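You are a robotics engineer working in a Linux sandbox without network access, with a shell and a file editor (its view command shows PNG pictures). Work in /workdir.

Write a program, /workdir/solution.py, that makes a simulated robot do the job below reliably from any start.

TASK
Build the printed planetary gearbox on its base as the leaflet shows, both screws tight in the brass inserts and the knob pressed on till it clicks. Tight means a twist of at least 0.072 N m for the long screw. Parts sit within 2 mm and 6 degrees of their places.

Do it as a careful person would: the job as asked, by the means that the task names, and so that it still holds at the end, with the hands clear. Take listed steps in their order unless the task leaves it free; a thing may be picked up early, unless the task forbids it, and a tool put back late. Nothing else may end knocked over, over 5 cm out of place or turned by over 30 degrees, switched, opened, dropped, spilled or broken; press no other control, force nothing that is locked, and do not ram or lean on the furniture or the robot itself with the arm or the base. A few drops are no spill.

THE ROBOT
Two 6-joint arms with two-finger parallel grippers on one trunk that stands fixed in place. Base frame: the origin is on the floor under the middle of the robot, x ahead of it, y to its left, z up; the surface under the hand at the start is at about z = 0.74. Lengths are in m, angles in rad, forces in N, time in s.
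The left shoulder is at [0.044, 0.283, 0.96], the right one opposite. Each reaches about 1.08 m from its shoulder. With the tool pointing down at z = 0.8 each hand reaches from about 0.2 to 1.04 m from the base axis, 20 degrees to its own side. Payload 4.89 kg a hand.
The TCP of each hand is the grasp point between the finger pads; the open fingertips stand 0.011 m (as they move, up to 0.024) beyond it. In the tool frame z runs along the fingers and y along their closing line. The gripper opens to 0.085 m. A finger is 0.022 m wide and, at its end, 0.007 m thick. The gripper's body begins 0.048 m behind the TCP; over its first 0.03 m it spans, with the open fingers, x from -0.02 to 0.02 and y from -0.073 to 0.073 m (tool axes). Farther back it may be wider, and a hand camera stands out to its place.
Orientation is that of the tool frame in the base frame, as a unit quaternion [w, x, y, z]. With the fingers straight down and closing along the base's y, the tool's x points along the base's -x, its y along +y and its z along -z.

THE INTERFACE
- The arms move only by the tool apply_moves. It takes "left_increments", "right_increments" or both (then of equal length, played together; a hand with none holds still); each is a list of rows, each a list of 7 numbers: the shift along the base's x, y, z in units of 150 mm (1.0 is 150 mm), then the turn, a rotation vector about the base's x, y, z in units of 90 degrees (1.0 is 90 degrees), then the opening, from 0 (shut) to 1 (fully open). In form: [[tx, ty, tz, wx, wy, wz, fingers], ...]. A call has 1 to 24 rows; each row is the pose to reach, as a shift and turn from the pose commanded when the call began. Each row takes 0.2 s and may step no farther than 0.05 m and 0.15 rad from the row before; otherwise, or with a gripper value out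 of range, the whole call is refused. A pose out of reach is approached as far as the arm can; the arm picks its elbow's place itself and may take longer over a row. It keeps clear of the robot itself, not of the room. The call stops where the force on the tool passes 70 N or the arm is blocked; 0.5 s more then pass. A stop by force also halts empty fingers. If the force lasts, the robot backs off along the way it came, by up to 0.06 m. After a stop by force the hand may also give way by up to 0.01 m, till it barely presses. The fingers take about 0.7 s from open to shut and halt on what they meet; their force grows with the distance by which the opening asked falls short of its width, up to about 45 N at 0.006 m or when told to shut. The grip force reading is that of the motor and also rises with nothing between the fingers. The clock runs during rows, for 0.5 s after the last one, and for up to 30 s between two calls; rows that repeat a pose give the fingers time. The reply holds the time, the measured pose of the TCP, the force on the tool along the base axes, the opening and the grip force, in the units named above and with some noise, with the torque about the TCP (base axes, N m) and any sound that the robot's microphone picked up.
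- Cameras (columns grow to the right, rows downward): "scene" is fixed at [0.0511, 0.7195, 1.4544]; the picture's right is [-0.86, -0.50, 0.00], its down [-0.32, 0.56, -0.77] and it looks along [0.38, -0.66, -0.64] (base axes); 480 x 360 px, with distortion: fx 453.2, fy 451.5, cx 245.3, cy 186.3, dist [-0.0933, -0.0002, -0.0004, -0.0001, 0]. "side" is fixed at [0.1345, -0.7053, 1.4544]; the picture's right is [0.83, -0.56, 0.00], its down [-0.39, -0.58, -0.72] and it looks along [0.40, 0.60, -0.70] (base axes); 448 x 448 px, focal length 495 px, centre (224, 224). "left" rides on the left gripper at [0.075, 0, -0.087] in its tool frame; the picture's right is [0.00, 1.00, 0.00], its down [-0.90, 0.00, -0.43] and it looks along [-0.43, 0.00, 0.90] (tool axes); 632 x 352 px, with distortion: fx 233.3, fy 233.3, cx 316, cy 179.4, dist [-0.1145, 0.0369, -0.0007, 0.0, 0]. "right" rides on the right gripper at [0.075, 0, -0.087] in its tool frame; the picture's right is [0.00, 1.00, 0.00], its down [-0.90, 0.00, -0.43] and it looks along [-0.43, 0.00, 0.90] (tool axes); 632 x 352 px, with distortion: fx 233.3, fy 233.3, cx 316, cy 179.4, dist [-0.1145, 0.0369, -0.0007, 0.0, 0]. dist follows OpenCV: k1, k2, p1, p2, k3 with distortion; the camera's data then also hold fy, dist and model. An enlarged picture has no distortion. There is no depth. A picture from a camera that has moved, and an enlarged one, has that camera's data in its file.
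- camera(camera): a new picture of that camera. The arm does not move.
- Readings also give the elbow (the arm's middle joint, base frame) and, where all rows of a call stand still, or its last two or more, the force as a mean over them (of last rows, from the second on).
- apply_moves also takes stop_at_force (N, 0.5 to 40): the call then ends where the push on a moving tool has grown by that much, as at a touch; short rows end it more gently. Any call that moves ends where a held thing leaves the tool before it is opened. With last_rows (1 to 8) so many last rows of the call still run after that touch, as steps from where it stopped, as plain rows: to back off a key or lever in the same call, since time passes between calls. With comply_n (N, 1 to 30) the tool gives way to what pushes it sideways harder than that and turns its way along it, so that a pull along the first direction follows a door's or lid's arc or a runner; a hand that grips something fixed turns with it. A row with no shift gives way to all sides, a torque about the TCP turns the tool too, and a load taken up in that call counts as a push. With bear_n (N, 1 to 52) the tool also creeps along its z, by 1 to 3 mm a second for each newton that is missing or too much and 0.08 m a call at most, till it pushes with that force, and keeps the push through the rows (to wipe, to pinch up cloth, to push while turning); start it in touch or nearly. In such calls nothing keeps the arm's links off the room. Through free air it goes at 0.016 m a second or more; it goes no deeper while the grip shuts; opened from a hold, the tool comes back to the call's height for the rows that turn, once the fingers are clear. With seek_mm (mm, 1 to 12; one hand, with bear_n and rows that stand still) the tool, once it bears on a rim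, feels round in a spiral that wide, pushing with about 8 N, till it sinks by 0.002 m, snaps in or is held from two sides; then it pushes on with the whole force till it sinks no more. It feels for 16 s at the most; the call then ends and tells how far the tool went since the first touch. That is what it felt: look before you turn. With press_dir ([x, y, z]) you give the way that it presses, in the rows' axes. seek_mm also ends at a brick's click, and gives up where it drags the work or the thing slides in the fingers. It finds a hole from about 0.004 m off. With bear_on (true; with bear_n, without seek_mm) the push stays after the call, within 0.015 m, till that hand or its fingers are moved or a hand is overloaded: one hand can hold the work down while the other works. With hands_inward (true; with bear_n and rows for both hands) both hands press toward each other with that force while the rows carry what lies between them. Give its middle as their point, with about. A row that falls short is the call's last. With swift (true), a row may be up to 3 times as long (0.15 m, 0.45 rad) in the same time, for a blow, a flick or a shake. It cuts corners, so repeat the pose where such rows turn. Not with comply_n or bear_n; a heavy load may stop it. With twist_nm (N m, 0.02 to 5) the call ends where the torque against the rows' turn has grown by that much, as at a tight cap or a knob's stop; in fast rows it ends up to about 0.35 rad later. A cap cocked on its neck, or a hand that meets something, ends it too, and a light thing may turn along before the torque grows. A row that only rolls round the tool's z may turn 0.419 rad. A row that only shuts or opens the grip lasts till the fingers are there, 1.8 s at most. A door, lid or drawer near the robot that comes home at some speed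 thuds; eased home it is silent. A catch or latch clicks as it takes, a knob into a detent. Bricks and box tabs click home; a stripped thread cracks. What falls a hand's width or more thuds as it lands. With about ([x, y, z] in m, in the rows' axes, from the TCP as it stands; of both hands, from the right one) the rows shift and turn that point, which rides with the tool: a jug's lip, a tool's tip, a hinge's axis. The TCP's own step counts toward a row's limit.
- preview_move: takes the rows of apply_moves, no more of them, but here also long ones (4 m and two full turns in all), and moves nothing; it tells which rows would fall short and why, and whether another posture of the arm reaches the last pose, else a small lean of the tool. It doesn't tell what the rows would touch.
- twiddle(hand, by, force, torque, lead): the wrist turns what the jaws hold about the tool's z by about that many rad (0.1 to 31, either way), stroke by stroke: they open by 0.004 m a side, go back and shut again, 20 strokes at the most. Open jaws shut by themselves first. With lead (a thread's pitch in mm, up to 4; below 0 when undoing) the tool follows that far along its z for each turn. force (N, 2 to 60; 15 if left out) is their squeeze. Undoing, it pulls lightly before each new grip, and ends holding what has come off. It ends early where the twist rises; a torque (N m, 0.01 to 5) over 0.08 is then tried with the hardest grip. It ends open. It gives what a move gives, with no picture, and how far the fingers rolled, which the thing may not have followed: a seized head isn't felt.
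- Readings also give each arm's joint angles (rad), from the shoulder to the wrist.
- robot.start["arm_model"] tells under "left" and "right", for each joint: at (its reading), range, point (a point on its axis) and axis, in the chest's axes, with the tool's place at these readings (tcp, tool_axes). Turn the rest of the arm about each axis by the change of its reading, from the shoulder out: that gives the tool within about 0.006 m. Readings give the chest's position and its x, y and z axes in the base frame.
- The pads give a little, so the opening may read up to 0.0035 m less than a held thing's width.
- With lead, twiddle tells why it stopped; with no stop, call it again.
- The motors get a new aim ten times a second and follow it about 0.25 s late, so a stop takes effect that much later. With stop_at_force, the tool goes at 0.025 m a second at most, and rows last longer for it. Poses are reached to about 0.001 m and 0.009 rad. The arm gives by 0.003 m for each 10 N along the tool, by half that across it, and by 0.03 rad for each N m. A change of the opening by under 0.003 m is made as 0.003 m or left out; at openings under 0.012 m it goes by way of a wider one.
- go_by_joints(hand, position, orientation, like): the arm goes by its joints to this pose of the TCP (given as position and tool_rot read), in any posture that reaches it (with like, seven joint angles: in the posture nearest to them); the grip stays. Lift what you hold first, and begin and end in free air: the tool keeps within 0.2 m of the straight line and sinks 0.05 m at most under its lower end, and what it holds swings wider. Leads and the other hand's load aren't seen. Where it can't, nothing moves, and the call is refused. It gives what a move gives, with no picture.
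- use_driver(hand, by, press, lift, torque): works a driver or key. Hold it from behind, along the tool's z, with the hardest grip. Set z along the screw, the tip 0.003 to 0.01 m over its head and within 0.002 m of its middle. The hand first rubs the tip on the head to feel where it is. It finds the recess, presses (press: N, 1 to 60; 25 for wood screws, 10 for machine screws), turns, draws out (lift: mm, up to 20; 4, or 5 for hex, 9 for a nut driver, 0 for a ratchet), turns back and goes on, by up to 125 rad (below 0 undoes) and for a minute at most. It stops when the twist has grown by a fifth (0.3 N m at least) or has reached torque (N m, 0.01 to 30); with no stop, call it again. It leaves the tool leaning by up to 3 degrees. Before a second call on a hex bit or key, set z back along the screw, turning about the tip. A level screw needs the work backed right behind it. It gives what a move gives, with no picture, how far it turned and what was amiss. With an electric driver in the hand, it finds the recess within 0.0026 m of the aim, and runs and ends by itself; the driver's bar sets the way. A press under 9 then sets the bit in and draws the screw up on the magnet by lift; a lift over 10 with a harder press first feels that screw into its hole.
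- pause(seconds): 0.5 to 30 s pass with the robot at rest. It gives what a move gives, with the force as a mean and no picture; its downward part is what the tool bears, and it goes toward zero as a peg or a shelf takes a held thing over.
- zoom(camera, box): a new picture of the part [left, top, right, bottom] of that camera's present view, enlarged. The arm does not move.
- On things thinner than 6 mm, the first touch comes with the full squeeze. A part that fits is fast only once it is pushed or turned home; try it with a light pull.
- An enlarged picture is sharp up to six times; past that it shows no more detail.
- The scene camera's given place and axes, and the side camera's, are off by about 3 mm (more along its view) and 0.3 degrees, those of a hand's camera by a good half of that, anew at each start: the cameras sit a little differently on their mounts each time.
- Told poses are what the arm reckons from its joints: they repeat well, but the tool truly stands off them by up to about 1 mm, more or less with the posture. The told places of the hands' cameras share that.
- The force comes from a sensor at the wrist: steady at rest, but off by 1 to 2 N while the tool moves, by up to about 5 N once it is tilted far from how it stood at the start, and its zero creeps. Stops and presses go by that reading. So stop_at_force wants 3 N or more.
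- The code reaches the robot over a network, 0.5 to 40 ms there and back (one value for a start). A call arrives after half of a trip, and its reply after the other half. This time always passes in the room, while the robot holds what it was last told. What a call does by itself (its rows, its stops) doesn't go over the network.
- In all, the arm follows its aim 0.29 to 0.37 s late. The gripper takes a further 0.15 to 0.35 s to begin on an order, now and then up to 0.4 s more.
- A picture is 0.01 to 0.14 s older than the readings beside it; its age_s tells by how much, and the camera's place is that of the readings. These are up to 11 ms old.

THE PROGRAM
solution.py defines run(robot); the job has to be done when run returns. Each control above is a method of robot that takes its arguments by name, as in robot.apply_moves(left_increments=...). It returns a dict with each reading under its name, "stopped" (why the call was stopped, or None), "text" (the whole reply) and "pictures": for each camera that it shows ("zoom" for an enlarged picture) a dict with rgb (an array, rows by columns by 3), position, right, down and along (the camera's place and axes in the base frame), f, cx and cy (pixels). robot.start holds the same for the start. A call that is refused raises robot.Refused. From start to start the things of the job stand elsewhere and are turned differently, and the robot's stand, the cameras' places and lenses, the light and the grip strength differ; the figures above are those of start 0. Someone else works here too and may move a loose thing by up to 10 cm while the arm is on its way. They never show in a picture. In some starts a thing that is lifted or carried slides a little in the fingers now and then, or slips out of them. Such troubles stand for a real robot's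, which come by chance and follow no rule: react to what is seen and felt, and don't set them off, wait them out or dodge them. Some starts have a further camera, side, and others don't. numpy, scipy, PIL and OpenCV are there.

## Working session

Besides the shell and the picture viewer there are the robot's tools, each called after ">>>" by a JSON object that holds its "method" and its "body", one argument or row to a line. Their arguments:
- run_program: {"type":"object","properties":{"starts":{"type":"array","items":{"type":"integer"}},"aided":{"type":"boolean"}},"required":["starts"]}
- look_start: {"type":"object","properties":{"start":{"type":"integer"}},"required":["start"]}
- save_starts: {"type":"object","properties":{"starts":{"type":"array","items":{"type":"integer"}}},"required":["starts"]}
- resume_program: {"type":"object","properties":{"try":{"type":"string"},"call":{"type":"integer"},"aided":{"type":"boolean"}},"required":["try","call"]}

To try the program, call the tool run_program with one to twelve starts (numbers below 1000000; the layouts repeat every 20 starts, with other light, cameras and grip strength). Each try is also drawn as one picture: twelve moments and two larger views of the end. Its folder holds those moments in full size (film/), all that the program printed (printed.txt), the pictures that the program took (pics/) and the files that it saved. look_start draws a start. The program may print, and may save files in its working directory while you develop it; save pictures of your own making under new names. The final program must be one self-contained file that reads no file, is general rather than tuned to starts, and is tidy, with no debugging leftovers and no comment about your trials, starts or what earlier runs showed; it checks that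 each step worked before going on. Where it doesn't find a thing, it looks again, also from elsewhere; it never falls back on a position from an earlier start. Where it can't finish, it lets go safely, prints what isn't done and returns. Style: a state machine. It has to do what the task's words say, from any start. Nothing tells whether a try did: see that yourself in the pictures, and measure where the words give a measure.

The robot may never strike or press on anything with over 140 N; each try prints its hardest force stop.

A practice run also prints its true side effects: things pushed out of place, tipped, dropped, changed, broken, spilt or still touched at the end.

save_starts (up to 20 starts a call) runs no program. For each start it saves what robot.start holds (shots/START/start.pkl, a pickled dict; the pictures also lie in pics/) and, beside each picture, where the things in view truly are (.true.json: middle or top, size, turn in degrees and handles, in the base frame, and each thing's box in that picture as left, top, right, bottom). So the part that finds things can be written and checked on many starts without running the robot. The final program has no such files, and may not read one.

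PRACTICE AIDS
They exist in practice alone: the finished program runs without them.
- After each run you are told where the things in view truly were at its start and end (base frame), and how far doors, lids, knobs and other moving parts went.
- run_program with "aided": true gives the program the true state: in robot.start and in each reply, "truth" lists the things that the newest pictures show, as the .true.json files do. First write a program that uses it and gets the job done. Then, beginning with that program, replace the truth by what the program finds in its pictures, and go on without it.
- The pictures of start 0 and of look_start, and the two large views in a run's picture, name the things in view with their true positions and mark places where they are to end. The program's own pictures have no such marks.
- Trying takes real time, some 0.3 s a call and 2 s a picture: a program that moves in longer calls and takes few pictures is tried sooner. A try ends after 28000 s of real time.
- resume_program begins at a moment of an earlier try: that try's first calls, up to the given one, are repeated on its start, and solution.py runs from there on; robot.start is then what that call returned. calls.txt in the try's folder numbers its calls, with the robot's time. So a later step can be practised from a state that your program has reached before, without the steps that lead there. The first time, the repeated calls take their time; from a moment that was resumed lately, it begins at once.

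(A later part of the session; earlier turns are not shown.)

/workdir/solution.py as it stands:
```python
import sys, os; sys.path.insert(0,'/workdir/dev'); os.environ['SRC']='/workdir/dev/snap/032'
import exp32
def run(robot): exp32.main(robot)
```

```bash
cd /workdir && ls && wc -l src/*.py && cat tools/snap.sh && cat dev/wrap.py && ls runs 2>/dev/null | tail -20
```

```text
dev
pics
runs
shots
solution.py
src
start0
tools
v
    89 src/a_head.py
   114 src/b_shape.py
   104 src/c_kinds.py
   346 src/d_view.py
   154 src/e_survey.py
   240 src/f_hand.py
   123 src/g_room.py
    40 src/h_steps.py
   258 src/i_bench.py
   580 src/j_build.py
  2048 total
#!/bin/bash
# snap.sh NAME [main-args]: freeze src and point solution.py (dev wrapper) at it
rm -rf /workdir/dev/snap/$1; mkdir -p /workdir/dev/snap/$1; cp /workdir/src/*.py /workdir/dev/snap/$1/
cat /workdir/src/*.py > /workdir/dev/snap/$1.txt
cat > /workdir/solution.py <<EOT
import sys, os; sys.path.insert(0,'/workdir/dev'); os.environ['SRC']='/workdir/dev/snap/$1'
import wrap
def run(robot): ${2:-wrap.main(robot)}
EOT
"""dev wrapper: logs calls and fits, saves overlays and the state at every transition"""
import sys, os, time, pickle, traceback, io, copyreg
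sys.path.insert(0,'/workdir/dev')
import dv; from dv import G, np, cv2, show, overlay, mont
class Proxy:
    def __init__(s,robot,n=0): s._r=robot; s.n=n; s.start=robot.start; s.Refused=robot.Refused; s.t=0
    def __getattr__(s,name):
        f=getattr(s._r,name)
        def call(**k):
            r=f(**k); s.n+=1; s.t=r.get('t',s.t)
            extra=[l for l in r['text'].split('\n') if l and not l.startswith(('t:','left','right','chest'))]
            extra=[l for l in extra if 'by as much as was asked' not in l]
            if name!='zoom' and extra: print('      #%d %s: %s'%(s.n,name,' | '.join(extra)[:400]))
            return r
        return call
KINDS={v.name:v for v in vars(G).values() if isinstance(v,G.Kind)}
class Pick(pickle.Pickler):
    def persistent_id(s,o):
        if isinstance(o,Proxy): return 'robot'
        if isinstance(o,G.Kind): return 'kind:'+o.name
        if isinstance(o,G.Room):
            if not hasattr(o,'_file'):
                o._file='room%d.pkl'%s.n; pickle.dump({k:v for k,v in vars(o).items()},open(o._file,'wb'))
            return 'room:'+o._file
        if isinstance(o,G.Survey):
            if not hasattr(o,'_file'):
                o._file='survey%d.pkl'%s.n
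                for v in o.views: v.softened={}
                pickle.dump(o.views,open(o._file,'wb'))
            return 'surv:'+o._file
def unpick(path,robot):
    class U(pickle.Unpickler):
        def persistent_load(s,p):
            if p=='robot': return robot
            if p.startswith('kind:'): return KINDS[p[5:]]
            if p.startswith('surv:'): return G.Survey(pickle.load(open(os.path.join(os.path.dirname(path),p[5:]),'rb')))
            r=G.Room.__new__(G.Room); r.__dict__.update(pickle.load(open(os.path.join(os.path.dirname(path),p[5:]),'rb'))); del r._file; return r
    return U(open(path,'rb')).load()
def instrument(R,verbose=1):
    shots=[]; depth=[0]
    def logged(name,fn,get):
        def f(*a,**k):
            depth[0]+=1
            try: out=fn(*a,**k)
            finally: depth[0]-=1
            if depth[0]==0:
                shape,views,place=get(a,k); caller=sys._getframe(1).f_code.co_name
                d=(out[0][:3,3]-place[:3,3])*1e3
                print('    %-14s #%d %s share %.2f  moved %5.2f %5.2f %5.2f'%(caller,R.n,show(out[0]),out[1],*d))
                for v in views[-2:]:
                    im=overlay(v,shape,out[0],crop=250); cv2.putText(im,'%d %s %.2f'%(R.n,caller[:13],out[1]),(2,12),0,0.42,(0,255,255),1,cv2.LINE_AA); shots.append(im)
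            return out
        return f
    def quiet(fn):
        def f(*a,**k):
            depth[0]+=1
            try: return fn(*a,**k)
            finally: depth[0]-=1
        return f
    G.fit=logged('fit',G.fit,lambda a,k:(a[0],a[1],a[2]))
    G.locate=logged('locate',G.locate,lambda a,k:(k.get('shape') or (a[5] if len(a)>5 else a[0].shape),a[1],a[2]))
    G.rummage=logged('rummage',G.rummage,lambda a,k:(a[0].shape,a[1],G.pose(a[2])))
    fh=G.fit_held
    def held(kind,views,tool,grasp):
        depth[0]+=1
        try: out=fh(kind,views,tool,grasp)
        finally: depth[0]-=1
        d=(G.carry(G.inverse(tool)@out[0].place,kind.middle)-G.carry(grasp,kind.middle))*1e3
        print('    %-14s #%d %s share %.2f  in tool %5.2f %5.2f %5.2f %s'%('grasp',R.n,show(out[0].place),out[0].share,*d,'MOVED' if out[1] else ''))
        for v in views:
            im=overlay(v,kind.shape,out[0].place,crop=250); cv2.putText(im,'%d grasp %.2f'%(R.n,out[0].share),(2,12),0,0.42,(0,255,255),1,cv2.LINE_AA); shots.append(im)
        return out
    G.fit_held=held
    G.calibrate=quiet(G.calibrate); G.Survey.measure=quiet(G.Survey.measure)
    play=G.Hand.play
    def logplay(s,poses,**o):
        ok=False
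        try:
            ok=play(s,poses,**o); return ok
        finally:
            f=sys._getframe(1); names=[]
            while f and len(names)<2 and f.f_code.co_filename.endswith('_all.py'): names.append(f.f_code.co_name); f=f.f_back
            if verbose>1 or (verbose and (o or not ok or 'travel' not in names)) :
                e=(s.tool[:3,3]-poses[-1][:3,3])*1e3
                print('      %-20s #%d %s %s err %5.1f %5.1f %5.1f F %5.1f %5.1f %5.1f w %.1f %s'%('<'.join(names),R.n,s.name[0],show(s.tool@G.DOWN),*e,*s.force,s.width*1e3,'' if ok else 'STOP'))
    G.Hand.play=logplay
    return shots
def main(robot,resume=None,stop=None,verbose=1,hook=None,limit=5400):
    out=sys.stdout; sys.stdout=open('log.txt','w',buffering=1); err=''
    print(os.getcwd()); R=Proxy(robot); shots=instrument(R,verbose); t0=time.time(); c0=time.process_time()
    if resume:
        state,B,R.n=unpick(resume,R)
    else: state,B='survey',G.Builder(R)
    if hook: state=hook(B,state) or state
    for name,fn in list(vars(G.Builder).items()):
        if name in STATES:
            def mk(name,fn):
                def f(self):
                    if (stop and stop(self,name)) or time.time()-t0>limit or os.path.exists('/workdir/STOP') or os.path.exists('STOP'): raise KeyboardInterrupt
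                    with open('state%04d.pkl'%R.n,'wb') as fh:
                        p=Pick(fh); p.n=R.n; p.dump((name,self,R.n))
                    print('== %s [%s] call %d t=%.0f real %.0f cpu %.0f'%(name,G.STEPS[min(self.index,len(G.STEPS)-1)].name,R.n,R.t,time.time()-t0,time.process_time()-c0))
                    out=fn(self)
                    if name=='survey':
                        for t in self.things(): print('   ',t.kind.name,show(t.place))
                        for h in (self.right,self.left): print('    mount',h.name,h.mount*1e3)
                    if name=='choose' and out=='pick': print('    plan',self.hand.name,show(self.approach@G.DOWN),'part',show(self.part.place))
                    return out
                return f
            setattr(G.Builder,name,mk(name,fn))
    try: B.run(state)
    except KeyboardInterrupt: print('stopped as asked')
    except Exception as e: traceback.print_exc(file=sys.stdout); err=repr(e)[:150]
    for k in range(0,len(shots),30): mont(shots[k:k+30],'fits%d.jpg'%(k//30),6)
    import resource
    msg='END index %d calls %d real %.0f cpu %.0f mem %d %s'%(B.index,R.n,time.time()-t0,time.process_time()-c0,resource.getrusage(resource.RUSAGE_SELF).ru_maxrss//1024,err)
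    print(msg); sys.stdout=out; print(msg)
STATES=set('survey search choose pick carry insert release press check set_down steady drive check_screws recover give_up finish report'.split())
028_start86
028_start87
029_start100
029_start101
029_start102
029_start103
029_start104
029_start105
029_start106
029_start107
030_start108
030_start109
030_start110
030_start111
030_start112
030_start113
030_start114
030_start115
031_start112
032_start112
```

```bash
cd /workdir && cat src/a_head.py src/b_shape.py src/c_kinds.py
```

```text
"""Builds the printed planetary gearbox on its base, in the order of the leaflet.

Things are found by their colours in a survey of the table and then measured by fitting
their edges in enlarged pictures. A state machine takes each part through
FIND, PICK, CARRY, FIT and CHECK, and goes back to an earlier state where one fails.
"""
import itertools
from typing import NamedTuple

import cv2
import numpy as np
from scipy.optimize import least_squares
from scipy.spatial.transform import Rotation

MM = 0.001
TABLE = 0.74
UP = np.array([0.0, 0.0, 1.0])


# ---------------------------------------------------------------- poses

def turn(vector):
    return Rotation.from_rotvec(vector).as_matrix()


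def turn_vector(matrix):
    return Rotation.from_matrix(matrix[:3, :3]).as_rotvec()


def pose(position=(0, 0, 0), rotation=np.eye(3)):
    matrix = np.eye(4)
    matrix[:3, :3], matrix[:3, 3] = rotation, position
    return matrix


def spin(angle):
    return pose(rotation=turn(UP * angle))


def lean(angle):
    return pose(rotation=turn([0, angle, 0]))


def shift(x=0.0, y=0.0, z=0.0):
    return pose((x, y, z))


def inverse(matrix):
    return np.linalg.inv(matrix)


def carry(matrix, points):
    return np.asarray(points) @ matrix[:3, :3].T + matrix[:3, 3]


def unit(vectors):
    return vectors / (np.linalg.norm(vectors, axis=-1, keepdims=True) + 1e-12)


def wrap(angle, period=2 * np.pi):
    return (angle + period / 2) % period - period / 2


def swing(axis):
    """The shortest turn that takes the vertical to this axis, as a rotation vector."""
    side = np.cross(UP, axis)
    if np.linalg.norm(side) < 1e-9:
        side = np.array([1e-9, 0, 0])
    return unit(side) * np.arccos(np.clip(axis[2], -1, 1))


def tilt_of(matrix):
    return np.arccos(np.clip(matrix[2, 2], -1, 1))


def yaw_of(matrix):
    level = turn(-swing(matrix[:3, 2])) @ matrix[:3, :3]
    return np.arctan2(level[1, 0], level[0, 0])


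def upright(matrix):
    return pose(matrix[:3, 3]) @ spin(yaw_of(matrix))


def apart(a, b):
    """The level distance between two poses."""
    return np.linalg.norm(a[:2, 3] - b[:2, 3])


# ---------------------------------------------------------------- shapes

# How the inside of an edge differs from its outside, as weights on red, green and blue.
ANY = (0, 0, 0)
DARKER = (-0.33, -0.33, -0.33)
LIGHTER = (0.33, 0.33, 0.33)
YELLOWER = (0.6, 0.2, -0.8)
REDDER = (0.7, -0.7, 0)


class Shape:
    """The edges that a thing shows and the solids that it fills. Sizes are given in mm."""

    def __init__(self):
        self.lines = np.zeros((0, 12))  # point, tangent, outward direction, look
        self.sides = []                 # cylinders whose outline depends on the view
        self.solids = []                # middle, half sizes, whether round

    def _add(self, points, tangents, outward, look):
        rows = np.hstack(np.broadcast_arrays(points * MM, tangents, outward, np.array(look, float)))
        self.lines = np.vstack([self.lines, rows])
        return self

    def rim(self, radius, z, look=ANY, at=((0, 0),)):
        count = int(np.clip(4 * radius + 6, 12, 56))
        angle = (np.arange(count) + 0.5) * 2 * np.pi / count
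        out = np.column_stack([np.cos(angle), np.sin(angle), 0 * angle])
        for x, y in at:
            self._add(out * radius + (x, y, z), np.cross(UP, out), out, look)
        return self

    def outline(self, half_x, half_y, z, look=ANY, at=(0, 0)):
        half = np.array([half_x, half_y, 0])
        for out in np.array([[1.0, 0, 0], [-1, 0, 0], [0, 1, 0], [0, -1, 0]]):
            along = np.cross(UP, out)
            length = abs(along @ half) - min(4, min(half_x, half_y) / 3)
            steps = np.linspace(-length, length, int(np.clip(length / 2, 4, 14)))[:, None]
            self._add(out * half + along * steps + (*at, z), along, out, look)
        return self

    def panel(self, x, half_y, low, high, look):
        """A rectangle on an upright face."""
        flat = Shape().outline((high - low) / 2, half_y, x, look, ((low + high) / 2, 0))
        self.lines = np.vstack([self.lines, flat.lines[:, [2, 1, 0, 5, 4, 3, 8, 7, 6, 9, 10, 11]]])
        return self

    def cylinder(self, radius, low, high, look=None, at=((0, 0),)):
        for x, y in at:
            middle = np.array([x, y, (low + high) / 2]) * MM
            half = np.array([radius, radius, (high - low) / 2]) * MM
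            self.solids.append((middle, half, True))
            if look is not None:
                self.sides.append((middle, half, look))
        return self

    def box(self, half_x, half_y, low, high, at=(0, 0)):
        self.solids.append((np.array([*at, (low + high) / 2]) * MM,
                            np.array([half_x, half_y, (high - low) / 2]) * MM, False))
        return self

    def plus(self, other, offset):
        """This shape joined with another one that is shifted by the offset (m)."""
        both = Shape()
        both.lines = np.vstack([self.lines, other.lines + np.r_[offset, np.zeros(9)]])
        both.sides = self.sides + [(middle + offset, *rest) for middle, *rest in other.sides]
        both.solids = self.solids + [(middle + offset, *rest) for middle, *rest in other.solids]
        return both

    def above(self, height):
        """This shape without the edges that lie lower than a height (m)."""
        upper = self.plus(Shape(), np.zeros(3))
        upper.lines = self.lines[self.lines[:, 2] >= height]
        return upper

    def edges(self, eye):
        """The edge rows that can be seen from a point given in the shape's frame."""
        rows = [self.lines]
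        for middle, half, look in self.sides:
            sight = (eye - middle) * (1, 1, 0)
            if np.linalg.norm(sight) < half[0] + 0.15 * abs(eye[2] - middle[2]):
                continue
            steps = np.linspace(-1, 1, int(np.clip(half[2] / MM, 3, 14))) * (half[2] - 1.2 * MM)
            angle = np.arccos(half[0] / np.linalg.norm(sight))
            for side in (-angle, angle):
                out = turn(UP * side) @ unit(sight)
                points = middle + out * half[0] + steps[:, None] * UP
                rows.append(np.hstack(np.broadcast_arrays(points, UP, out, np.array(look, float))))
        rows = np.vstack(rows)
        return rows[~self.hides(rows[:, :3], eye)]

    def hides(self, points, eye, grow=-0.2 * MM):
        hidden = np.zeros(len(points), bool)
        ray = eye - points + 1e-12
        for middle, half, is_round in self.solids:
            start, half = points - middle, half + grow
            ends = np.sort([(-half - start) / ray, (half - start) / ray], axis=0)
            if is_round:
                a, b = (ray[:, :2] ** 2).sum(1), (ray[:, :2] * start[:, :2]).sum(1)
                square = b * b - a * ((start[:, :2] ** 2).sum(1) - half[0] ** 2)
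                root = np.sqrt(np.maximum(square, 0))
                ends[:, :, 0] = ends[:, :, 1] = (-b - root) / a, (-b + root) / a
            hidden |= np.maximum(ends[0].max(1), 0) < np.minimum(ends[1].min(1), 1)
        return hidden

    def hulls(self):
        """Points that span each solid."""
        angle = np.arange(12) * np.pi / 6
        disc = np.column_stack([np.cos(angle), np.sin(angle)])
        square = np.array([[1, 1], [1, -1], [-1, -1], [-1, 1]])
        return [middle + half * np.array([(x, y, z) for z in (-1, 1)
                                          for x, y in (disc if is_round else square)])
                for middle, half, is_round in self.solids]


# ---------------------------------------------------------------- the things of the kit

PINS = [(15 * np.cos(a), 15 * np.sin(a)) for a in np.arange(3) * 2 * np.pi / 3]
INSERTS = [(-22.5, 22.5), (22.5, -22.5)]
DOWEL_HOLES = [(22.5, 22.5), (-22.5, -22.5)]
CORNERS = INSERTS + DOWEL_HOLES
RACK_SLOTS = [-52.5, -17.5, 17.5, 52.5]
PLANET_PEGS = [(x, y) for x in (-20, 22, 64) for y in (-28, 28)]
BEARING_PEGS = [(-62, -28), (-62, 28)]


class Kind:
    """A sort of thing. Its frame has the origin at its lower end and z up, as it is built in. Sizes in mm.

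    mark: height and rings (colour, inner and outer radius, weight) by which it is spotted
    period: the turn after which it looks the same, 0 if it is round
    width, middle: size and height of the section that is gripped; tips: where the fingertips reach to
    rests: tilt (degrees) and height of the ground under it, for the ways in which it is laid out
    falls: tilts at which it may lie after a fall
    sure: the share of its edges that must agree with a picture
    teeth: the height of a gear's upper face
    """

    def __init__(self, name, shape, mark=None, period=0.0, width=0.0, middle=0.0, tips=0.0,
                 rests=((0, 0),), falls=(), either_way=False, sure=0.5, teeth=0.0):
        self.name, self.shape, self.mark, self.period = name, shape, mark, period
        self.width, self.middle, self.tips = width * MM, UP * middle * MM, tips * MM
        self.rests, self.falls, self.either_way, self.sure, self.teeth = rests, falls, either_way, sure, teeth
        self.hull = np.vstack(shape.hulls())
        self.height = self.hull[:, 2].max()
        self.size = np.ptp(self.hull, axis=0).max()
        self.stands = self.height < 0.05


def carrier(stem, low):
    shape = Shape().cylinder(stem, 0, low).cylinder(20, low + 0.65, low + 7.35, ANY)
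    shape.rim(20, low + 7.35).rim(20, low + 0.65).cylinder(2.45, low + 8, low + 17.7, ANY, PINS)
    return shape.rim(1.55, low + 19, ANY, PINS).rim(2.45, low + 17.7, ANY, PINS)


def square(high):
    shape = Shape().box(29.05, 29.05, 0, high).outline(29.05, 29.05, high).outline(29.05, 29.05, 0)
    return shape.rim(2.72, high, DARKER, CORNERS).rim(2.72, 0, DARKER, CORNERS)


BASE = Kind("base", Shape().box(60, 45, 0, 10).box(29, 29, 10, 30)
            .rim(3.2, 10, DARKER, [(x, y) for x in (-50, 50) for y in (-35, 35)])
            .outline(29.05, 29.05, 30).rim(11.12, 30, DARKER).rim(4.5, 30, YELLOWER, INSERTS)
            .rim(2.26, 30, DARKER, INSERTS).rim(2.6, 30, DARKER, DOWEL_HOLES),
            (30, [("grey", 13, 26, 0.6), ("table", 30, 42, -1), ("light", 13, 20, 0.6), ("light", 0, 9, -0.6)]),
            np.pi, sure=0.3)
BEARING = Kind("bearing", Shape().cylinder(11, 0, 7, ANY).rim(3.97, 7).rim(5.97, 7, LIGHTER).rim(9.38, 7, DARKER)
               .rim(11, 7).rim(11, 0).rim(3.97, 0).rim(5.97, 0, LIGHTER).rim(9.38, 0, DARKER),
               (20, [("dim", 6.5, 9, 1), ("dim", 12, 16, -1), ("dim", 3.5, 5.5, -0.3)]),
               width=22, middle=5, tips=2.5, rests=[(0, 13), (0, 0), (0, 6)], falls=(18, 35, 65, 90),
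               either_way=True)
OUTPUT_CARRIER = Kind("output carrier", carrier(3.95, 16), (22, [("red", 0, 14, 1)]), 2 * np.pi / 3,
                      width=40, middle=20, tips=15.5, rests=[(0, 0), (45, 0)], falls=(25, 90, 120, 180), sure=0.4)
MIDDLE_CARRIER = Kind("middle carrier", carrier(8.6, 13), (20, [("teal", 0, 14, 1)]), 2 * np.pi / 3,
                      width=40, middle=17, tips=14.5, rests=[(0, 0), (49, 0)], falls=(25, 90, 120, 180), sure=0.4)
PLANET = Kind("planet", Shape().cylinder(6, 0, 12).cylinder(8.5, 2, 10, YELLOWER).rim(2.59, 12, DARKER)
              .rim(6.03, 12, LIGHTER).rim(2.59, 0, DARKER).rim(6.03, 0, LIGHTER),
              (13, [("yellow", 3, 7, 1), ("yellow", 12, 16, -1)]),
              width=17, middle=7, tips=3, rests=[(0, 0), (0, 6)], falls=(15, 30, 50, 70, 90),
              either_way=True, teeth=12)
RING = Kind("ring", square(24).rim(23.9, 24, DARKER).rim(23.9, 0, DARKER),
            (24, [("orange", 25, 29, 1), ("orange", 38, 44, -1)]), np.pi / 2,
            width=58, middle=15, tips=8, falls=(12, 30, 90), either_way=True)
SUN = Kind("sun gear", Shape().cylinder(8.6, 0, 10).cylinder(3.95, 13, 40.7, ANY).rim(2.8, 42)
           .rim(3.95, 40.7).rim(5.9, 11.6),
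           (11, [("pale", 3, 8, 1.1), ("pale", 13, 18, -0.75), ("table", 13, 18, 0.75), ("all", 13, 18, -0.75)]),
           width=8, middle=30, tips=20, falls=(25, 70, 85, 98), sure=0.35, teeth=12)
COVER = Kind("cover", square(8).rim(11.16, 8, DARKER).rim(4.4, 4).rim(4.4, 0),
             (18, [("grey", 12, 26, 1), ("table", 38, 44, 0.3), ("all", 38, 44, -0.3)]), np.pi / 2,
             width=58, middle=4, tips=0.8, rests=[(0, 10), (0, 0)], falls=(12, 28, 90, 180))
KNOB = Kind("knob", Shape().cylinder(9, 0, 11).cylinder(17, 11.1, 21.05, DARKER).rim(17, 21.05, DARKER)
            .rim(17, 11.1, DARKER),
            (20, [("black", 0, 14, 1), ("black", 21, 26, -1)]),
            width=34, middle=16, tips=10.5, falls=(25, 54, 90, 180), sure=0.35)
DOWEL = Kind("dowel", Shape().cylinder(2.5, 1.5, 76.5, ANY).cylinder(1.4, 0, 78).rim(2.5, 1.5).rim(2.5, 76.5)
             .rim(1.4, 0).rim(1.4, 78),
             width=5, middle=65, tips=52, rests=[(0, 6), (0, 10)], either_way=True, sure=0.4)
SCREW_HEAD = (Shape().cylinder(4.5, 61, 64, ANY).cylinder(3.6, 64, 65).rim(4.5, 61).rim(4.5, 64)
              .rim(3.6, 65).rim(2.75, 65))
SCREW = Kind("screw", SCREW_HEAD.plus(Shape().cylinder(2.6, 0, 61, ANY).rim(2.5, 0), 0 * UP),
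             width=9, middle=62.5, tips=58, rests=[(0, 6), (0, 29)], sure=0.35)
DRIVER = Kind("driver", Shape().box(21, 21, 123, 222).box(16, 16, 222, 226).cylinder(12, 98, 123)
              .cylinder(3.45, 30, 98, ANY).cylinder(3.05, 13.6, 30, ANY).cylinder(1.5, 9, 13.6).rim(3.05, 13.6)
              .outline(5.1, 1.15, 226, LIGHTER).outline(1.15, 5.1, 226, LIGHTER)
              .panel(21.1, 12.9, 130.6, 195.9, DARKER).panel(-21.1, 12.9, 130.6, 195.9, DARKER),
              (135, [("blue", 0, 20, 1)]), np.pi, width=42, middle=200, tips=180, sure=0.4)
BLOCK = Kind("block", Shape().box(52.5, 35, 0, 70).outline(52.5, 35, 70).outline(52.5, 35, 0, REDDER)
             .rim(5, 70, DARKER), period=np.pi, sure=0.3)
RACK = Kind("rack", Shape().box(67.5, 12, 0, 36).outline(67.5, 12.1, 36, LIGHTER)
            .box(27, 22, 0, 22, (-40.4, -50)).outline(27, 22, 22, LIGHTER, (-40.4, -50))
            .rim(4, 22, DARKER, [(-40.4, -50)]).box(50, 23, 0, 12, (38, -50))
            .rim(9.05, 12, DARKER, [(12.5, -50), (62.5, -50)]).box(79, 45, 0, 6, (9, -30)),
            (22, [("light", 0, 3, -0.6), ("light", 6, 10, 0.6), ("wood", 7, 18, 0.6), ("all", 7, 18, -0.6)],
             (-40.4, -50)), 2 * np.pi)
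BOARD = Kind("board", Shape().box(85, 50, 0, 6).outline(85, 50, 6, REDDER)
             .cylinder(2.5, 6, 14, at=PLANET_PEGS).cylinder(8, 6, 13, at=BEARING_PEGS)
             .cylinder(3.5, 13, 18, at=BEARING_PEGS), period=2 * np.pi, sure=0.3)
```

```bash
cd /workdir && cat src/d_view.py src/e_survey.py
```

```text
# ---------------------------------------------------------------- measuring in pictures

WOBBLE = 0.15 * MM
CHANCE = 0.25   # the share of edges that agree with a picture by chance


def sample(image, pixels):
    """The image at these places, NaN outside it."""
    flat = pixels.reshape(-1, 2).astype(np.float32)
    padded = np.vstack([flat, np.zeros((-len(flat) % 512, 2), np.float32)]).reshape(-1, 512, 2)
    values = cv2.remap(image, padded, None, cv2.INTER_LINEAR, borderValue=(np.nan,) * 4)
    return values.reshape(-1, *image.shape[2:])[:len(flat)].reshape(pixels.shape[:-1] + image.shape[2:])


def contrast(inside, outside, look, level):
    difference = (inside - outside) / (level[..., None] + 15)
    plain = np.sqrt((difference ** 2).mean(-1))
    return np.nan_to_num(np.where(look.any(-1), (difference * look).sum(-1), plain))


def camera_pose(picture):
    axes = np.column_stack([picture["right"], picture["down"], picture["along"]])
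    return pose(picture["position"], Rotation.from_matrix(axes).as_matrix())


class View:
    """An enlarged picture with the place of its camera and the blinds: shapes that block the sight."""

    def __init__(self, picture, mount, blinds=()):
        self.told = camera_pose(picture)
        self.told_focal = picture["f"]
        self.centre = np.array([picture["cx"], picture["cy"]]) - 0.5
        self.rgb = np.asarray(picture["rgb"])
        self.blinds = list(blinds)
        self.softened = {}
        self.correct(mount)

    def correct(self, mount):
        """Applies the camera's true seat on the hand: shift, turn and change of focal length."""
        self.camera = self.told @ pose(mount[:3], turn(mount[3:6]))
        self.eye = self.camera[:3, 3]
        self.focal = self.told_focal * (1 + mount[6])

    def image(self, blur=0.8):
        blur = max(round(blur * 2) / 2, 0.8)
        if blur not in self.softened:
            self.softened = {blur: cv2.GaussianBlur(self.rgb.astype(np.float32), (0, 0), blur)}
        return self.softened[blur]

    def edginess(self):
        tones = np.log(self.image() + 12)
        slopes = [cv2.Sobel(tones, -1, *order, scale=0.25) for order in ((1, 0), (0, 1))]
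        return np.hypot(*slopes).max(-1)

    def project(self, points):
        local = (points - self.eye) @ self.camera[:3, :3]
        return local[..., :2] / np.maximum(local[..., 2:], 0.01) * self.focal + self.centre

    def scale(self, point):
        """Pixels to the metre at a point."""
        return self.focal / max((point - self.eye) @ self.camera[:3, 2], 0.01)

    def shows(self, points, margin=3):
        pixels = self.project(points)
        inside = ((pixels > margin) & (pixels < np.array(self.rgb.shape[1::-1]) - margin)).all(-1)
        for shape, place in self.blinds:
            back = inverse(place)
            inside &= ~shape.hides(carry(back, points), carry(back, self.eye))
        return inside

    def edges(self, shape, place):
        """The shape's edges in sight: own points, outward directions in the picture, looks."""
        rows = shape.edges(carry(inverse(place), self.eye))
        rows = rows[self.shows(carry(place, rows[:, :3]))]
        pixels, along, out = (self.project(carry(place, rows[:, :3] + 1e-4 * step))
                              for step in (0, rows[:, 3:6], rows[:, 6:9]))
        normals = unit(along - pixels)[:, ::-1] * (1, -1)
        normals *= np.sign(((out - pixels) * normals).sum(1) + 1e-12)[:, None]
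        return rows[:, :3], normals, rows[:, 9:]

    def match(self, shape, place, reach, wobble=0):
        """Looks for each edge within reach (pixels): own points, normals, pixels, weights."""
        points, normals, looks = self.edges(shape, place)
        if len(points) == 0:
            return points, normals, normals, np.zeros(0)
        pixels = self.project(carry(place, points)) + wobble
        steps = np.arange(-np.ceil(reach) - 1.5, np.ceil(reach) + 1.6, 0.5)
        profile = sample(self.image(), pixels[:, None] + normals[:, None] * steps[:, None])
        level = np.nan_to_num(profile).mean((1, 2))[:, None]
        strength = contrast(profile[:, :-4], profile[:, 4:], looks[:, None], level)
        before, peak, after, steps = strength[:, :-2], strength[:, 1:-1], strength[:, 2:], steps[3:-3]
        merit = np.sqrt(np.maximum(peak, 0)) * ((peak >= before) & (peak > after))
        merit *= np.exp(-(steps / reach) ** 2 / 2)
        best = np.arange(len(points)), merit.argmax(1)
        before, peak, after = before[best], peak[best], after[best]
        offset = steps[best[1]] + (before - after) / np.minimum(4 * (before - 2 * peak + after), -1e-6)
        weights = np.clip((peak - 0.025) / 0.05, 0, 1) * (merit[best] > 0)
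        return points, normals, pixels + normals * np.clip(offset, -reach, reach)[:, None], weights


def scan(shape, views, places, offsets, step):
    """How well the edges show for each of the places, shifted by each of the offsets."""
    scores = np.full((len(views), len(places), len(offsets)), np.nan)
    for i, view in enumerate(views):
        gap = max(0.7 * step * view.scale(places[0][:3, 3]), 1.0)
        image = view.image(0.6 * gap)
        for j, place in enumerate(places):
            points, normals, looks = view.edges(shape, place)
            if len(points) < 12:
                continue
            pixels = view.project(carry(place, points) + offsets[:, None])
            inside, outside = sample(image, pixels - gap * normals), sample(image, pixels + gap * normals)
            strength = contrast(inside, outside, looks, (inside + outside).mean(-1) / 2)
            scores[i, j] = np.tanh(strength / 0.2).mean(1)
    return np.nansum(scores, 0) / np.maximum(np.isfinite(scores).sum(0), 1)


def lattice(*lines):
    return np.stack(np.meshgrid(*lines), -1).reshape(-1, len(lines))


def grid(reach, step):
    line = np.arange(-round(reach / step), round(reach / step) + 1) * step
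    offsets = lattice(line, line, [0])
    return offsets[np.linalg.norm(offsets, axis=1) <= reach + step / 2]


def best_of(shape, views, places, offsets, step, count=1):
    """The best shift for each of the best places."""
    scores = scan(shape, views, places, offsets, step)
    return [pose(offsets[scores[j].argmax()]) @ places[j] for j in np.argsort(-scores.max(1))[:count]]


class Fit(NamedTuple):
    """A pose, with the share and the number of edges by which the pictures bear it out."""
    place: np.ndarray
    share: float = 0.0
    count: int = 0

    @property
    def evidence(self):
        return (self.share - CHANCE) * self.count

    def beats(self, other, margin=0.06):
        return self.evidence > other.evidence + margin * other.count


def best_fit(fits):
    return max(fits, key=lambda found: found.evidence)


def fit(shape, views, place, doubt, reach=1.5 * MM, pivot=(0, 0, 0), axes=np.eye(3)):
    """Moves the shape onto its edges.

    doubt says how far (three shifts of the pivot, three turns, in the axes) it may lie from the given pose.
    Each picture may be shifted a little too, as the camera's place is not told exactly.
    """
    prior, scales = place, np.array([view.scale(place[:3, 3]) for view in views])
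    stiffness = np.diag(1 / np.r_[np.maximum(doubt, 1e-6), np.repeat(WOBBLE * scales, 2)] ** 2)
    stiffness[:6, :6] = np.kron(np.eye(2), axes) @ stiffness[:6, :6] @ np.kron(np.eye(2), axes.T)
    wobbles = np.zeros((len(views), 2))
    for fraction in (1, 0.6, 0.35, 0.2, 0.1, 0):
        reaches = np.maximum(fraction * reach * scales, 1.8)
        matches = [view.match(shape, place, r, wobble) for view, r, wobble in zip(views, reaches, wobbles)]
        for _ in range(3):
            centre, agree = carry(place, pivot), []
            away = np.r_[centre - carry(prior, pivot), turn_vector(place @ inverse(prior)), wobbles.ravel()]
            normal, pull = stiffness.copy(), stiffness @ away
            for i, (view, (points, normals, pixels, weights)) in enumerate(zip(views, matches)):
                world = carry(place, points)
                seen = view.project(world)
                errors = ((seen + wobbles[i] - pixels) * normals).sum(1)
                slopes = ((view.project(world + np.eye(3)[:, None] * 1e-5) - seen) * normals).sum(2).T / 1e-5
                slopes = np.hstack([slopes, np.cross(world - centre, slopes), np.kron(np.eye(len(views))[i], normals)])
                agree.append(weights * (np.abs(errors) < np.clip(0.15 * MM * scales[i], 0.6, 1.5)))
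                weights = weights / (1 + (errors / (0.3 * reaches[i])) ** 2) ** 2
                normal += slopes.T @ (slopes * weights[:, None])
                pull += slopes.T @ (errors * weights)
            change = -np.linalg.solve(normal, pull)
            place = pose(centre + change[:3], turn(change[3:6])) @ pose(-centre) @ place
            wobbles += change[6:].reshape(-1, 2)
    agree = np.concatenate(agree)
    count = max(len(agree), 20)
    return Fit(place, agree.sum() / count, count)


def doubts(level=0.0, height=0.0, tilt=0.0, yaw=0.0):
    return np.array([level * MM, level * MM, height * MM, tilt, tilt, yaw])


def locate(kind, views, place, doubt, reach=6 * MM, shape=None):
    """Fits a thing at a pose, or at the place within reach of it that clearly suits the pictures better."""
    shape = shape or kind.shape
    span = min(kind.period / 2, 2 * doubt[5])
    places = [place @ spin(angle) for angle in np.linspace(-span, span, 1 + 2 * int(span / 0.07))]
    step = max(reach / 8, 0.6 * MM)
    there, *others = (fit(shape, views, start, doubt, 1.5 * step, kind.middle)
                      for start in [place, *best_of(shape, views, places, grid(reach, step), step, 2)])
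    return best_fit(others) if best_fit(others).beats(there, 0.03) else there


def fit_held(kind, views, tool, grasp):
    """Fits a thing in the fingers. Returns the fit and whether it has clearly slid or turned from the grasp.

    One camera cannot tell how far away a thin thing is, so such a thing is taken to slide only downward.
    """
    axes, held, is_thin = tool[:3, :3], tool @ grasp, kind.width < 10 * MM
    grip, yaw = tool @ pose(carry(grasp, kind.middle)), 0.015 if kind is DRIVER else 0.05 * (kind.period > 0)

    def refit(start, across, along, turning):
        doubt = np.array([across * MM, 0.5 * MM, along * MM, max(turning / 2, 0.012), turning, yaw])
        return fit(kind.shape, views, start, doubt, MM + kind.height / 70, kind.middle, axes)

    def loosely(starts):
        return best_fit(refit(start, 0.4 if is_thin else 1.5, 2, 0.04) for start in starts)

    firm = refit(held, 0.4, 0.4, 0.015 if kind.stands else 0.004)
    slides = np.outer(np.arange(-12, 17) * MM, unit(UP @ axes * (-1, 0, -1)) @ axes.T)
    moved = loosely([held, *(pose(slides[i]) @ held for i in (10, 14)), *best_of(kind.shape, views, [held], slides, MM)])
    if max(firm.share, moved.share) < 1.2 * kind.sure:
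        angles = np.arange(-25, 26) * min(MM / kind.size, 0.025)
        rolls = np.linspace(-0.03, 0.03, 5) if kind is DRIVER else [0]
        places = [grip @ pose(rotation=turn(vector)) @ inverse(grip) @ held for vector in lattice(rolls, angles, [0])]
        if not is_thin:
            slides = np.array([(x, 0, z) for x in range(-7, 8) for z in range(-8, 15)]) * MM @ axes.T
        turned = loosely(best_of(kind.shape, views, places, slides, MM, 4))
        moved = turned if turned.beats(moved, 0.1) else moved
    return (moved, True) if moved.beats(firm, 0.1) else (firm, False)


def rest_poses(kind, tilt, ground, point, pivot):
    """The poses in which a thing may lie, tilted so (degrees) on a ground (mm), with its pivot over a point."""
    step = np.clip(6 * MM / kind.size, 0.06, 0.35)
    headings = np.arange(0, 2 * np.pi, step) if tilt % 180 else [0]
    spins = np.arange(0, kind.period - 1e-6, 0.5 if tilt % 180 else min(step, 0.15)) if kind.period else [0]
    if tilt == 90 and kind.period == np.pi / 2:
        spins = [0]
    places = [shift(*point[:2]) @ spin(heading) @ lean(np.radians(tilt)) @ spin(angle) @ pose(-pivot)
              for heading in headings for angle in spins]
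    return [shift(z=TABLE + ground * MM - carry(place, kind.hull)[:, 2].min()) @ place for place in places]


def rummage(kind, views, point, grounds):
    """Finds a thing that lies near a point in whatever way, on one of the grounds (mm over the table)."""
    centre, fits, doubt = UP * kind.height / 2, [], doubts(5, 3, 0.2, 0.2)
    reach = np.clip(0.35 * kind.size, 12 * MM, 22 * MM)
    for tilt, ground in {*kind.rests, *itertools.product((0, *kind.falls), grounds)}:
        places = rest_poses(kind, tilt, ground, point, centre)
        for start in best_of(kind.shape, views, places, grid(reach, reach / 7), reach / 7, 2):
            start = best_of(kind.shape, views, [start], grid(4 * MM, MM), MM)[0]
            fits.append(fit(kind.shape, views, start, doubt, 3 * MM, centre))
    found = fit(kind.shape, views, best_fit(fits).place, doubt, 1.5 * MM, centre)
    if kind.either_way or not kind.stands:
        return found
    turned_over = found.place @ pose(kind.middle) @ lean(np.pi) @ pose(-kind.middle)
    other = locate(kind, views, turned_over, doubts(5, 3, 0.2, 0.6), 3 * MM)
    return other if other.beats(found) else found


def stripiness(kind, views, rods, are_alike=False):
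    """How clearly lying rods (rows of centre, heading, tilt) show as grey stripes that end where they do.

    If the rods lie much alike, the stretches that are hidden on the middle one do not count.
    """
    half = kind.height / 2 / MM
    probes = [(along, 0, 0, 3.5, 1) for along in np.linspace(1.5 - half, half - 1.5, 20)]
    probes += [(side * (half + beyond), 0, 0, 3.5, -1) for side in (-1, 1) for beyond in (1.5, 4, 7)]
    probes += [(half - 2, side * 3.6, 3.5, 0, 1.5) for side in (-1, 1) if kind is SCREW]
    probes, (heading, tilt) = np.array(probes), rods[:, 3:].T
    axes = np.array([[np.cos(heading) * np.sin(tilt), np.sin(heading) * np.sin(tilt), np.cos(tilt)],
                     [-np.sin(heading), np.cos(heading), 0 * tilt]]).transpose(2, 0, 1)
    points = np.array([rods[:, None, :3] + (probes[:, :2] + side * probes[:, 2:4]) * MM @ axes for side in (0, -1, 1)])
    scores = full = 0
    for view in views:
        weights = probes[:, 4] * (view.shows(points[0, len(rods) // 2]) if are_alike else 1)
        middle, one, other = sample(view.image(0.7 * MM * view.scale(rods[0, :3])), view.project(points))
        level = middle.mean(-1) + 15
        ridge = np.sqrt(np.maximum(((middle - one) * (middle - other)).mean(-1), 0)) / level
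        tinge = np.maximum(middle @ (-0.5, 1, -0.5) / 0.11, middle @ (1, 0, -1) / 0.55) / level
        marks = np.nan_to_num(np.tanh(ridge / 0.15) * np.clip(2 - 2 * tinge, 0, 1))
        scores, full = scores + marks @ weights, full + np.maximum(weights, 0).sum()
    return scores / max(full, 13 * len(views))


def trace(kind, views, relief, point, heading):
    """Fits a rod that lies about so. Its shiny sides mirror the ground, so it has no sharp edges to go by."""
    steps = lattice(*[np.linspace(-1, 1, 7)] * 3) * (7 * MM, 3 * MM, 0.07)
    for size in (1, 0.5, 0.2):
        rods = relief.lay(kind, point + size * steps * (1, 1, 0) @ turn(UP * heading).T, heading + size * steps[:, 2])
        scores = stripiness(kind, views, rods, True)
        *point, heading, tilt = rods[scores.argmax()]
    return Fit(pose(point) @ spin(heading) @ lean(tilt) @ shift(z=-kind.height / 2), scores.max() - CHANCE, 100)


def find_rod(kind, views, relief, point):
    """Finds a rod that lies near a point."""
    offsets, starts = lattice(np.arange(-49, 50, 7), np.arange(-50, 50, 1.8), [0]) * MM, []
    for heading in np.arange(0, np.pi, 0.05):
        centres = point + offsets @ turn(UP * heading).T
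        scores = stripiness(kind, views[:1], np.hstack([centres, np.tile((heading, np.pi / 2), (len(centres), 1))]))
        starts.append((scores.max(), centres[scores.argmax()], heading))
    starts = sorted(starts, key=lambda start: -start[0])[:10]
    return best_fit(trace(kind, views, relief, centre, heading + turned)
                    for _, centre, heading in starts for turned in (0, np.pi)[:2 - kind.either_way])


def to_tooth(kind, views, place):
    """A gear's pose, turned so that its x axis runs through a tooth."""
    angle = np.radians(np.arange(0, 360, 0.5))
    ridges = []
    for view, (radius, drop) in itertools.product(views, ((6.5, 0), (7, 0.05), (7.5, 0.2), (8, 0.5))):
        circle = np.column_stack([radius * np.cos(angle), radius * np.sin(angle), 0 * angle + kind.teeth - drop])
        points = carry(place, circle * MM)
        light = np.log(sample(view.image(), view.project(points))[:, :2].mean(1) + 8)
        light[~view.shows(points)] = np.nan
        ridge = np.tanh((light - np.maximum(np.roll(light, 9), np.roll(light, -9))) / 0.2)
        ridges.append(np.maximum(np.nan_to_num(ridge), 0).reshape(12, 60))
    ridge = np.vstack(ridges).mean(0)
    phase = np.angle((np.maximum(ridge - ridge.mean(), 0) * np.exp(12j * angle[:60])).sum()) / 12
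    return place @ spin(phase)


def calibrate(views, shape, place):
    """Finds the camera's true seat on the hand from views of the gearbox. Returns it with the gearbox's pose."""
    spread = np.r_[np.repeat([1.5, 2, 3, 10, 50], [3, 3, 1, 2, 1]) * MM, np.full(3 * len(views), WOBBLE)]

    def unpack(values):
        for view in views:
            view.correct(values[:7])
        return shift(*values[7:9]) @ place @ spin(values[9])

    def errors(values):
        base, rows = unpack(values), [0.5 * values / spread]
        for view, wobble, (points, normals, pixels, weights) in zip(views, values[10:].reshape(-1, 3), matches):
            rows.append(((view.project(carry(base, points) + wobble) - pixels) * normals).sum(1) * weights)
        return np.concatenate(rows)

    values = np.zeros(len(spread))
    for _ in range(2):
        base = unpack(values)
        matches = [view.match(shape, locate(BASE, [view], base, doubts(5, 5, 0.01, 0.03), shape=shape).place, 1.8)
                   for view in views]
        values = least_squares(errors, values, loss="soft_l1", f_scale=0.5, x_scale=1e-3).x
    return values[:7], unpack(values)


# ---------------------------------------------------------------- finding things on the table

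# Ranges of brightness, red against green and blue against green, as logarithms against the table's.
COLOURS = {
    "table": ((-1.2, 0.7), (-0.10, 0.09), (-0.12, 0.09)),
    "yellow": ((-0.8, 1), (0.1, 0.5), (-2, -0.42)),
    "wood": ((-0.3, 1.2), (0.15, 0.6), (-0.6, -0.05)),
    "orange": ((-1, 1), (0.5, 1.2), (-1.2, -0.2)),
    "red": ((-1.5, 1), (0.5, 2), (-0.18, 0.35)),
    "teal": ((-1.2, 1), (-1.2, -0.17), (0, 0.35)),
    "blue": ((-1.2, 1), (-1.2, -0.05), (0.45, 2)),
    "grey": ((-0.7, 0.6), (0.03, 0.33), (0.06, 0.35)),
    "pale": ((-1.4, 1.5), (0.07, 0.45), (-0.2, 0.35)),
    "dim": ((-4, -0.15), (-0.1, 0.45), (-0.15, 0.5)),
    "black": ((-4, -0.6), (-0.15, 0.45), (-0.05, 0.5)),
}
AREA = np.array([[0.10, -0.70], [0.90, 0.65]])
FAR = 0.75   # how far ahead the hands go for a part


def area_points(cell, height):
    x, y = np.meshgrid(*(np.arange(low, high, cell) for low, high in AREA.T), indexing="ij")
    return np.dstack([x, y, np.full_like(x, height)])


MAP_CELL = 1 * MM
MAP_POINTS = area_points(MAP_CELL, TABLE)


def map_cells(points):
    cells = np.round((points[..., :2] - AREA[0]) / MAP_CELL).astype(int)
    return tuple(np.moveaxis(np.clip(cells, 0, np.array(MAP_POINTS.shape[:2]) - 1), -1, 0))


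def depth_map(mask):
    """How far each cell lies inside a part of the map."""
    return cv2.distanceTransform(mask.astype(np.uint8), cv2.DIST_L2, 3) * MAP_CELL


def ring_kernel(inner, outer, cell):
    line = np.arange(-int(outer / cell), int(outer / cell) + 1) * cell
    radius = np.hypot(*np.meshgrid(line, line))
    kernel = ((radius >= inner) & (radius <= outer)).astype(np.float32)
    return kernel / kernel.sum()


class Survey:
    """A set of pictures of the table from above."""

    CELL = 1.5 * MM

    def __init__(self, views):
        self.views = views
        bare = area_points(0.01, TABLE)[15:45, 40:100]
        pixels = np.vstack([sample(view.image(), view.project(bare)).reshape(-1, 3) for view in views])
        table = np.nanmedian(pixels, axis=0)
        self.colours = []
        for view in views:
            red, green, blue = np.log((view.image() + 4) / (table + 4)).transpose(2, 0, 1)
            tones = np.dstack([(red + green + blue) / 3, red - green, blue - green])
            masks = {name: cv2.inRange(tones, *np.array(ranges, float).T) > 0
                     for name, ranges in COLOURS.items()}
            self.colours.append(dict(masks, light=tones[..., 0].copy(), all=np.ones(red.shape, bool)))
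        self.bare, self.covered, self.shut_off = self.map_table()

    def map_table(self):
        """Maps of the table: where it is bare, where it is covered, and where no part is to be expected.

        That is off the table, and on or behind a large thing such as the leaflet with its pictures of parts.
        """
        bare = np.zeros(MAP_POINTS.shape[:2], np.uint8)
        for index, view in enumerate(self.views):
            pixels = np.array([view.project(row) for row in MAP_POINTS], np.float32)
            bare |= self.colour(index, "table", pixels) > 0.5
        _, labels, stats, _ = cv2.connectedComponentsWithStats(cv2.morphologyEx(bare, cv2.MORPH_OPEN, np.ones((5, 5))))
        bare = labels == 1 + stats[1:, cv2.CC_STAT_AREA].argmax()
        top, table = np.argwhere(bare)[::7, ::-1], np.zeros(bare.shape, np.uint8)
        cv2.fillConvexPoly(table, cv2.convexHull(np.vstack([top, top + (0, len(bare))]).astype(np.int32)), 1)
        covered = (table > 0) & ~bare
        large = depth_map(depth_map(covered) < 0.065) < 0.072
        return bare, covered, np.logical_or.accumulate(large) | (table == 0) | (MAP_POINTS[..., 0] > FAR)

    def colour(self, index, name, pixels):
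        return sample(self.colours[index][name].astype(np.float32), pixels)

    def nearest(self, point, count=3):
        views = [view for view in self.views if view.shows(point[None], 12)[0]]
        return sorted(views, key=lambda view: np.linalg.norm(view.eye - point))[:count]

    def peaks(self, maps, points, count, least, spacing):
        """The strongest places of maps over the table, one map for each picture. Two must show a place."""
        strength = np.sort(maps, axis=0)[-2:].mean(0) * np.where(self.shut_off[map_cells(points)], 0.4, 1)
        peaks, least = [], max(least, 0.3 * strength.max())
        while len(peaks) < count and strength.max() > least:
            row, column = np.unravel_index(strength.argmax(), strength.shape)
            peaks.append((points[row, column], strength.max()))
            cv2.circle(strength, (int(column), int(row)), int(spacing / self.CELL), 0, -1)
        return peaks

    def spots(self, kind, count):
        """The places that look most like the kind's mark."""
        height, rings = kind.mark[:2]
        points = area_points(self.CELL, TABLE + height * MM)
        marks = []
        for index, view in enumerate(self.views):
            pixels, mark = view.project(points), 0
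            for name, inner, outer, weight in rings:
                seen = self.colour(index, name, pixels)
                kernel = ring_kernel(inner * MM, outer * MM, self.CELL)
                mark = mark + weight * cv2.filter2D(np.nan_to_num(seen), -1, kernel)
            marks.append(np.where(np.isnan(seen), 0, mark))
        return self.peaks(marks, points, count, 0.12, max(12 * MM, kind.width / 2))

    def changes(self, earlier, kind, ignored, count):
        """The places that show edges which the earlier survey lacks, but for those on a map of ignored places."""
        points, maps = area_points(self.CELL, TABLE + 6 * MM), []
        ignored = cv2.dilate(ignored.astype(np.uint8), np.ones((13, 13)))[map_cells(points)]
        for views in zip(self.views, earlier.views):
            new, old = (sample(view.edginess(), view.project(points)) for view in views)
            gain = np.nan_to_num(new - 1.3 * cv2.dilate(np.nan_to_num(old, nan=9), np.ones((3, 3))))
            gain = np.clip(gain, 0, 0.25) * (1 - ignored)
            maps.append(cv2.GaussianBlur(gain, (0, 0), max(kind.size / 4, 6 * MM) / self.CELL))
        return self.peaks(maps, points, count, 0.002, max(15 * MM, kind.size / 2))

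    def measure(self, kind, poses, reach=6 * MM):
        """Fits a thing near the one of these poses that suits the pictures best, resting as its kind does."""
        views = self.nearest(carry(poses[0], UP * kind.height))
        if not views:
            return Fit(poses[0])
        doubt = doubts(5, 1, 0.2 if tilt_of(poses[0]) > 0.1 else 0, 0.2 if kind.period else 0)
        starts = best_of(kind.shape, views, poses, grid(reach, 1.5 * MM), 1.5 * MM, 2)
        found = best_fit(fit(kind.shape, views, start, doubt, 2.5 * MM, kind.middle) for start in starts)
        lowest = carry(found.place, kind.hull)[:, 2].min()
        drop = min((TABLE + ground * MM - lowest for _, ground in kind.rests), key=abs)
        return found._replace(place=shift(z=drop) @ found.place)

    def find(self, kind, count=1):
        """The likeliest poses of things of a kind as they are laid out, the best first."""
        pivot = np.r_[kind.mark[2], 0] * MM if len(kind.mark) > 2 else kind.middle
        candidates = []
        for spot, mark in self.spots(kind, count + (11 if kind is BASE else 4)):
            fits = []
            for tilt, ground in kind.rests:
                if not (tilt and fits[0].share > 0.45):
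                    fits.append(self.measure(kind, rest_poses(kind, tilt, ground, spot, pivot)))
            found = max(fits, key=lambda found: found.share)
            candidates.append((found.place, found.share + 0.4 * min(mark, 1) - 0.2 * self.shut_off[map_cells(spot)]))
        kept = []
        for place, merit in sorted(candidates, key=lambda candidate: -candidate[1]):
            if merit > 0.25 and all(apart(place, other) > 12 * MM for other in kept):
                kept.append(place)
        return kept[:count]
```

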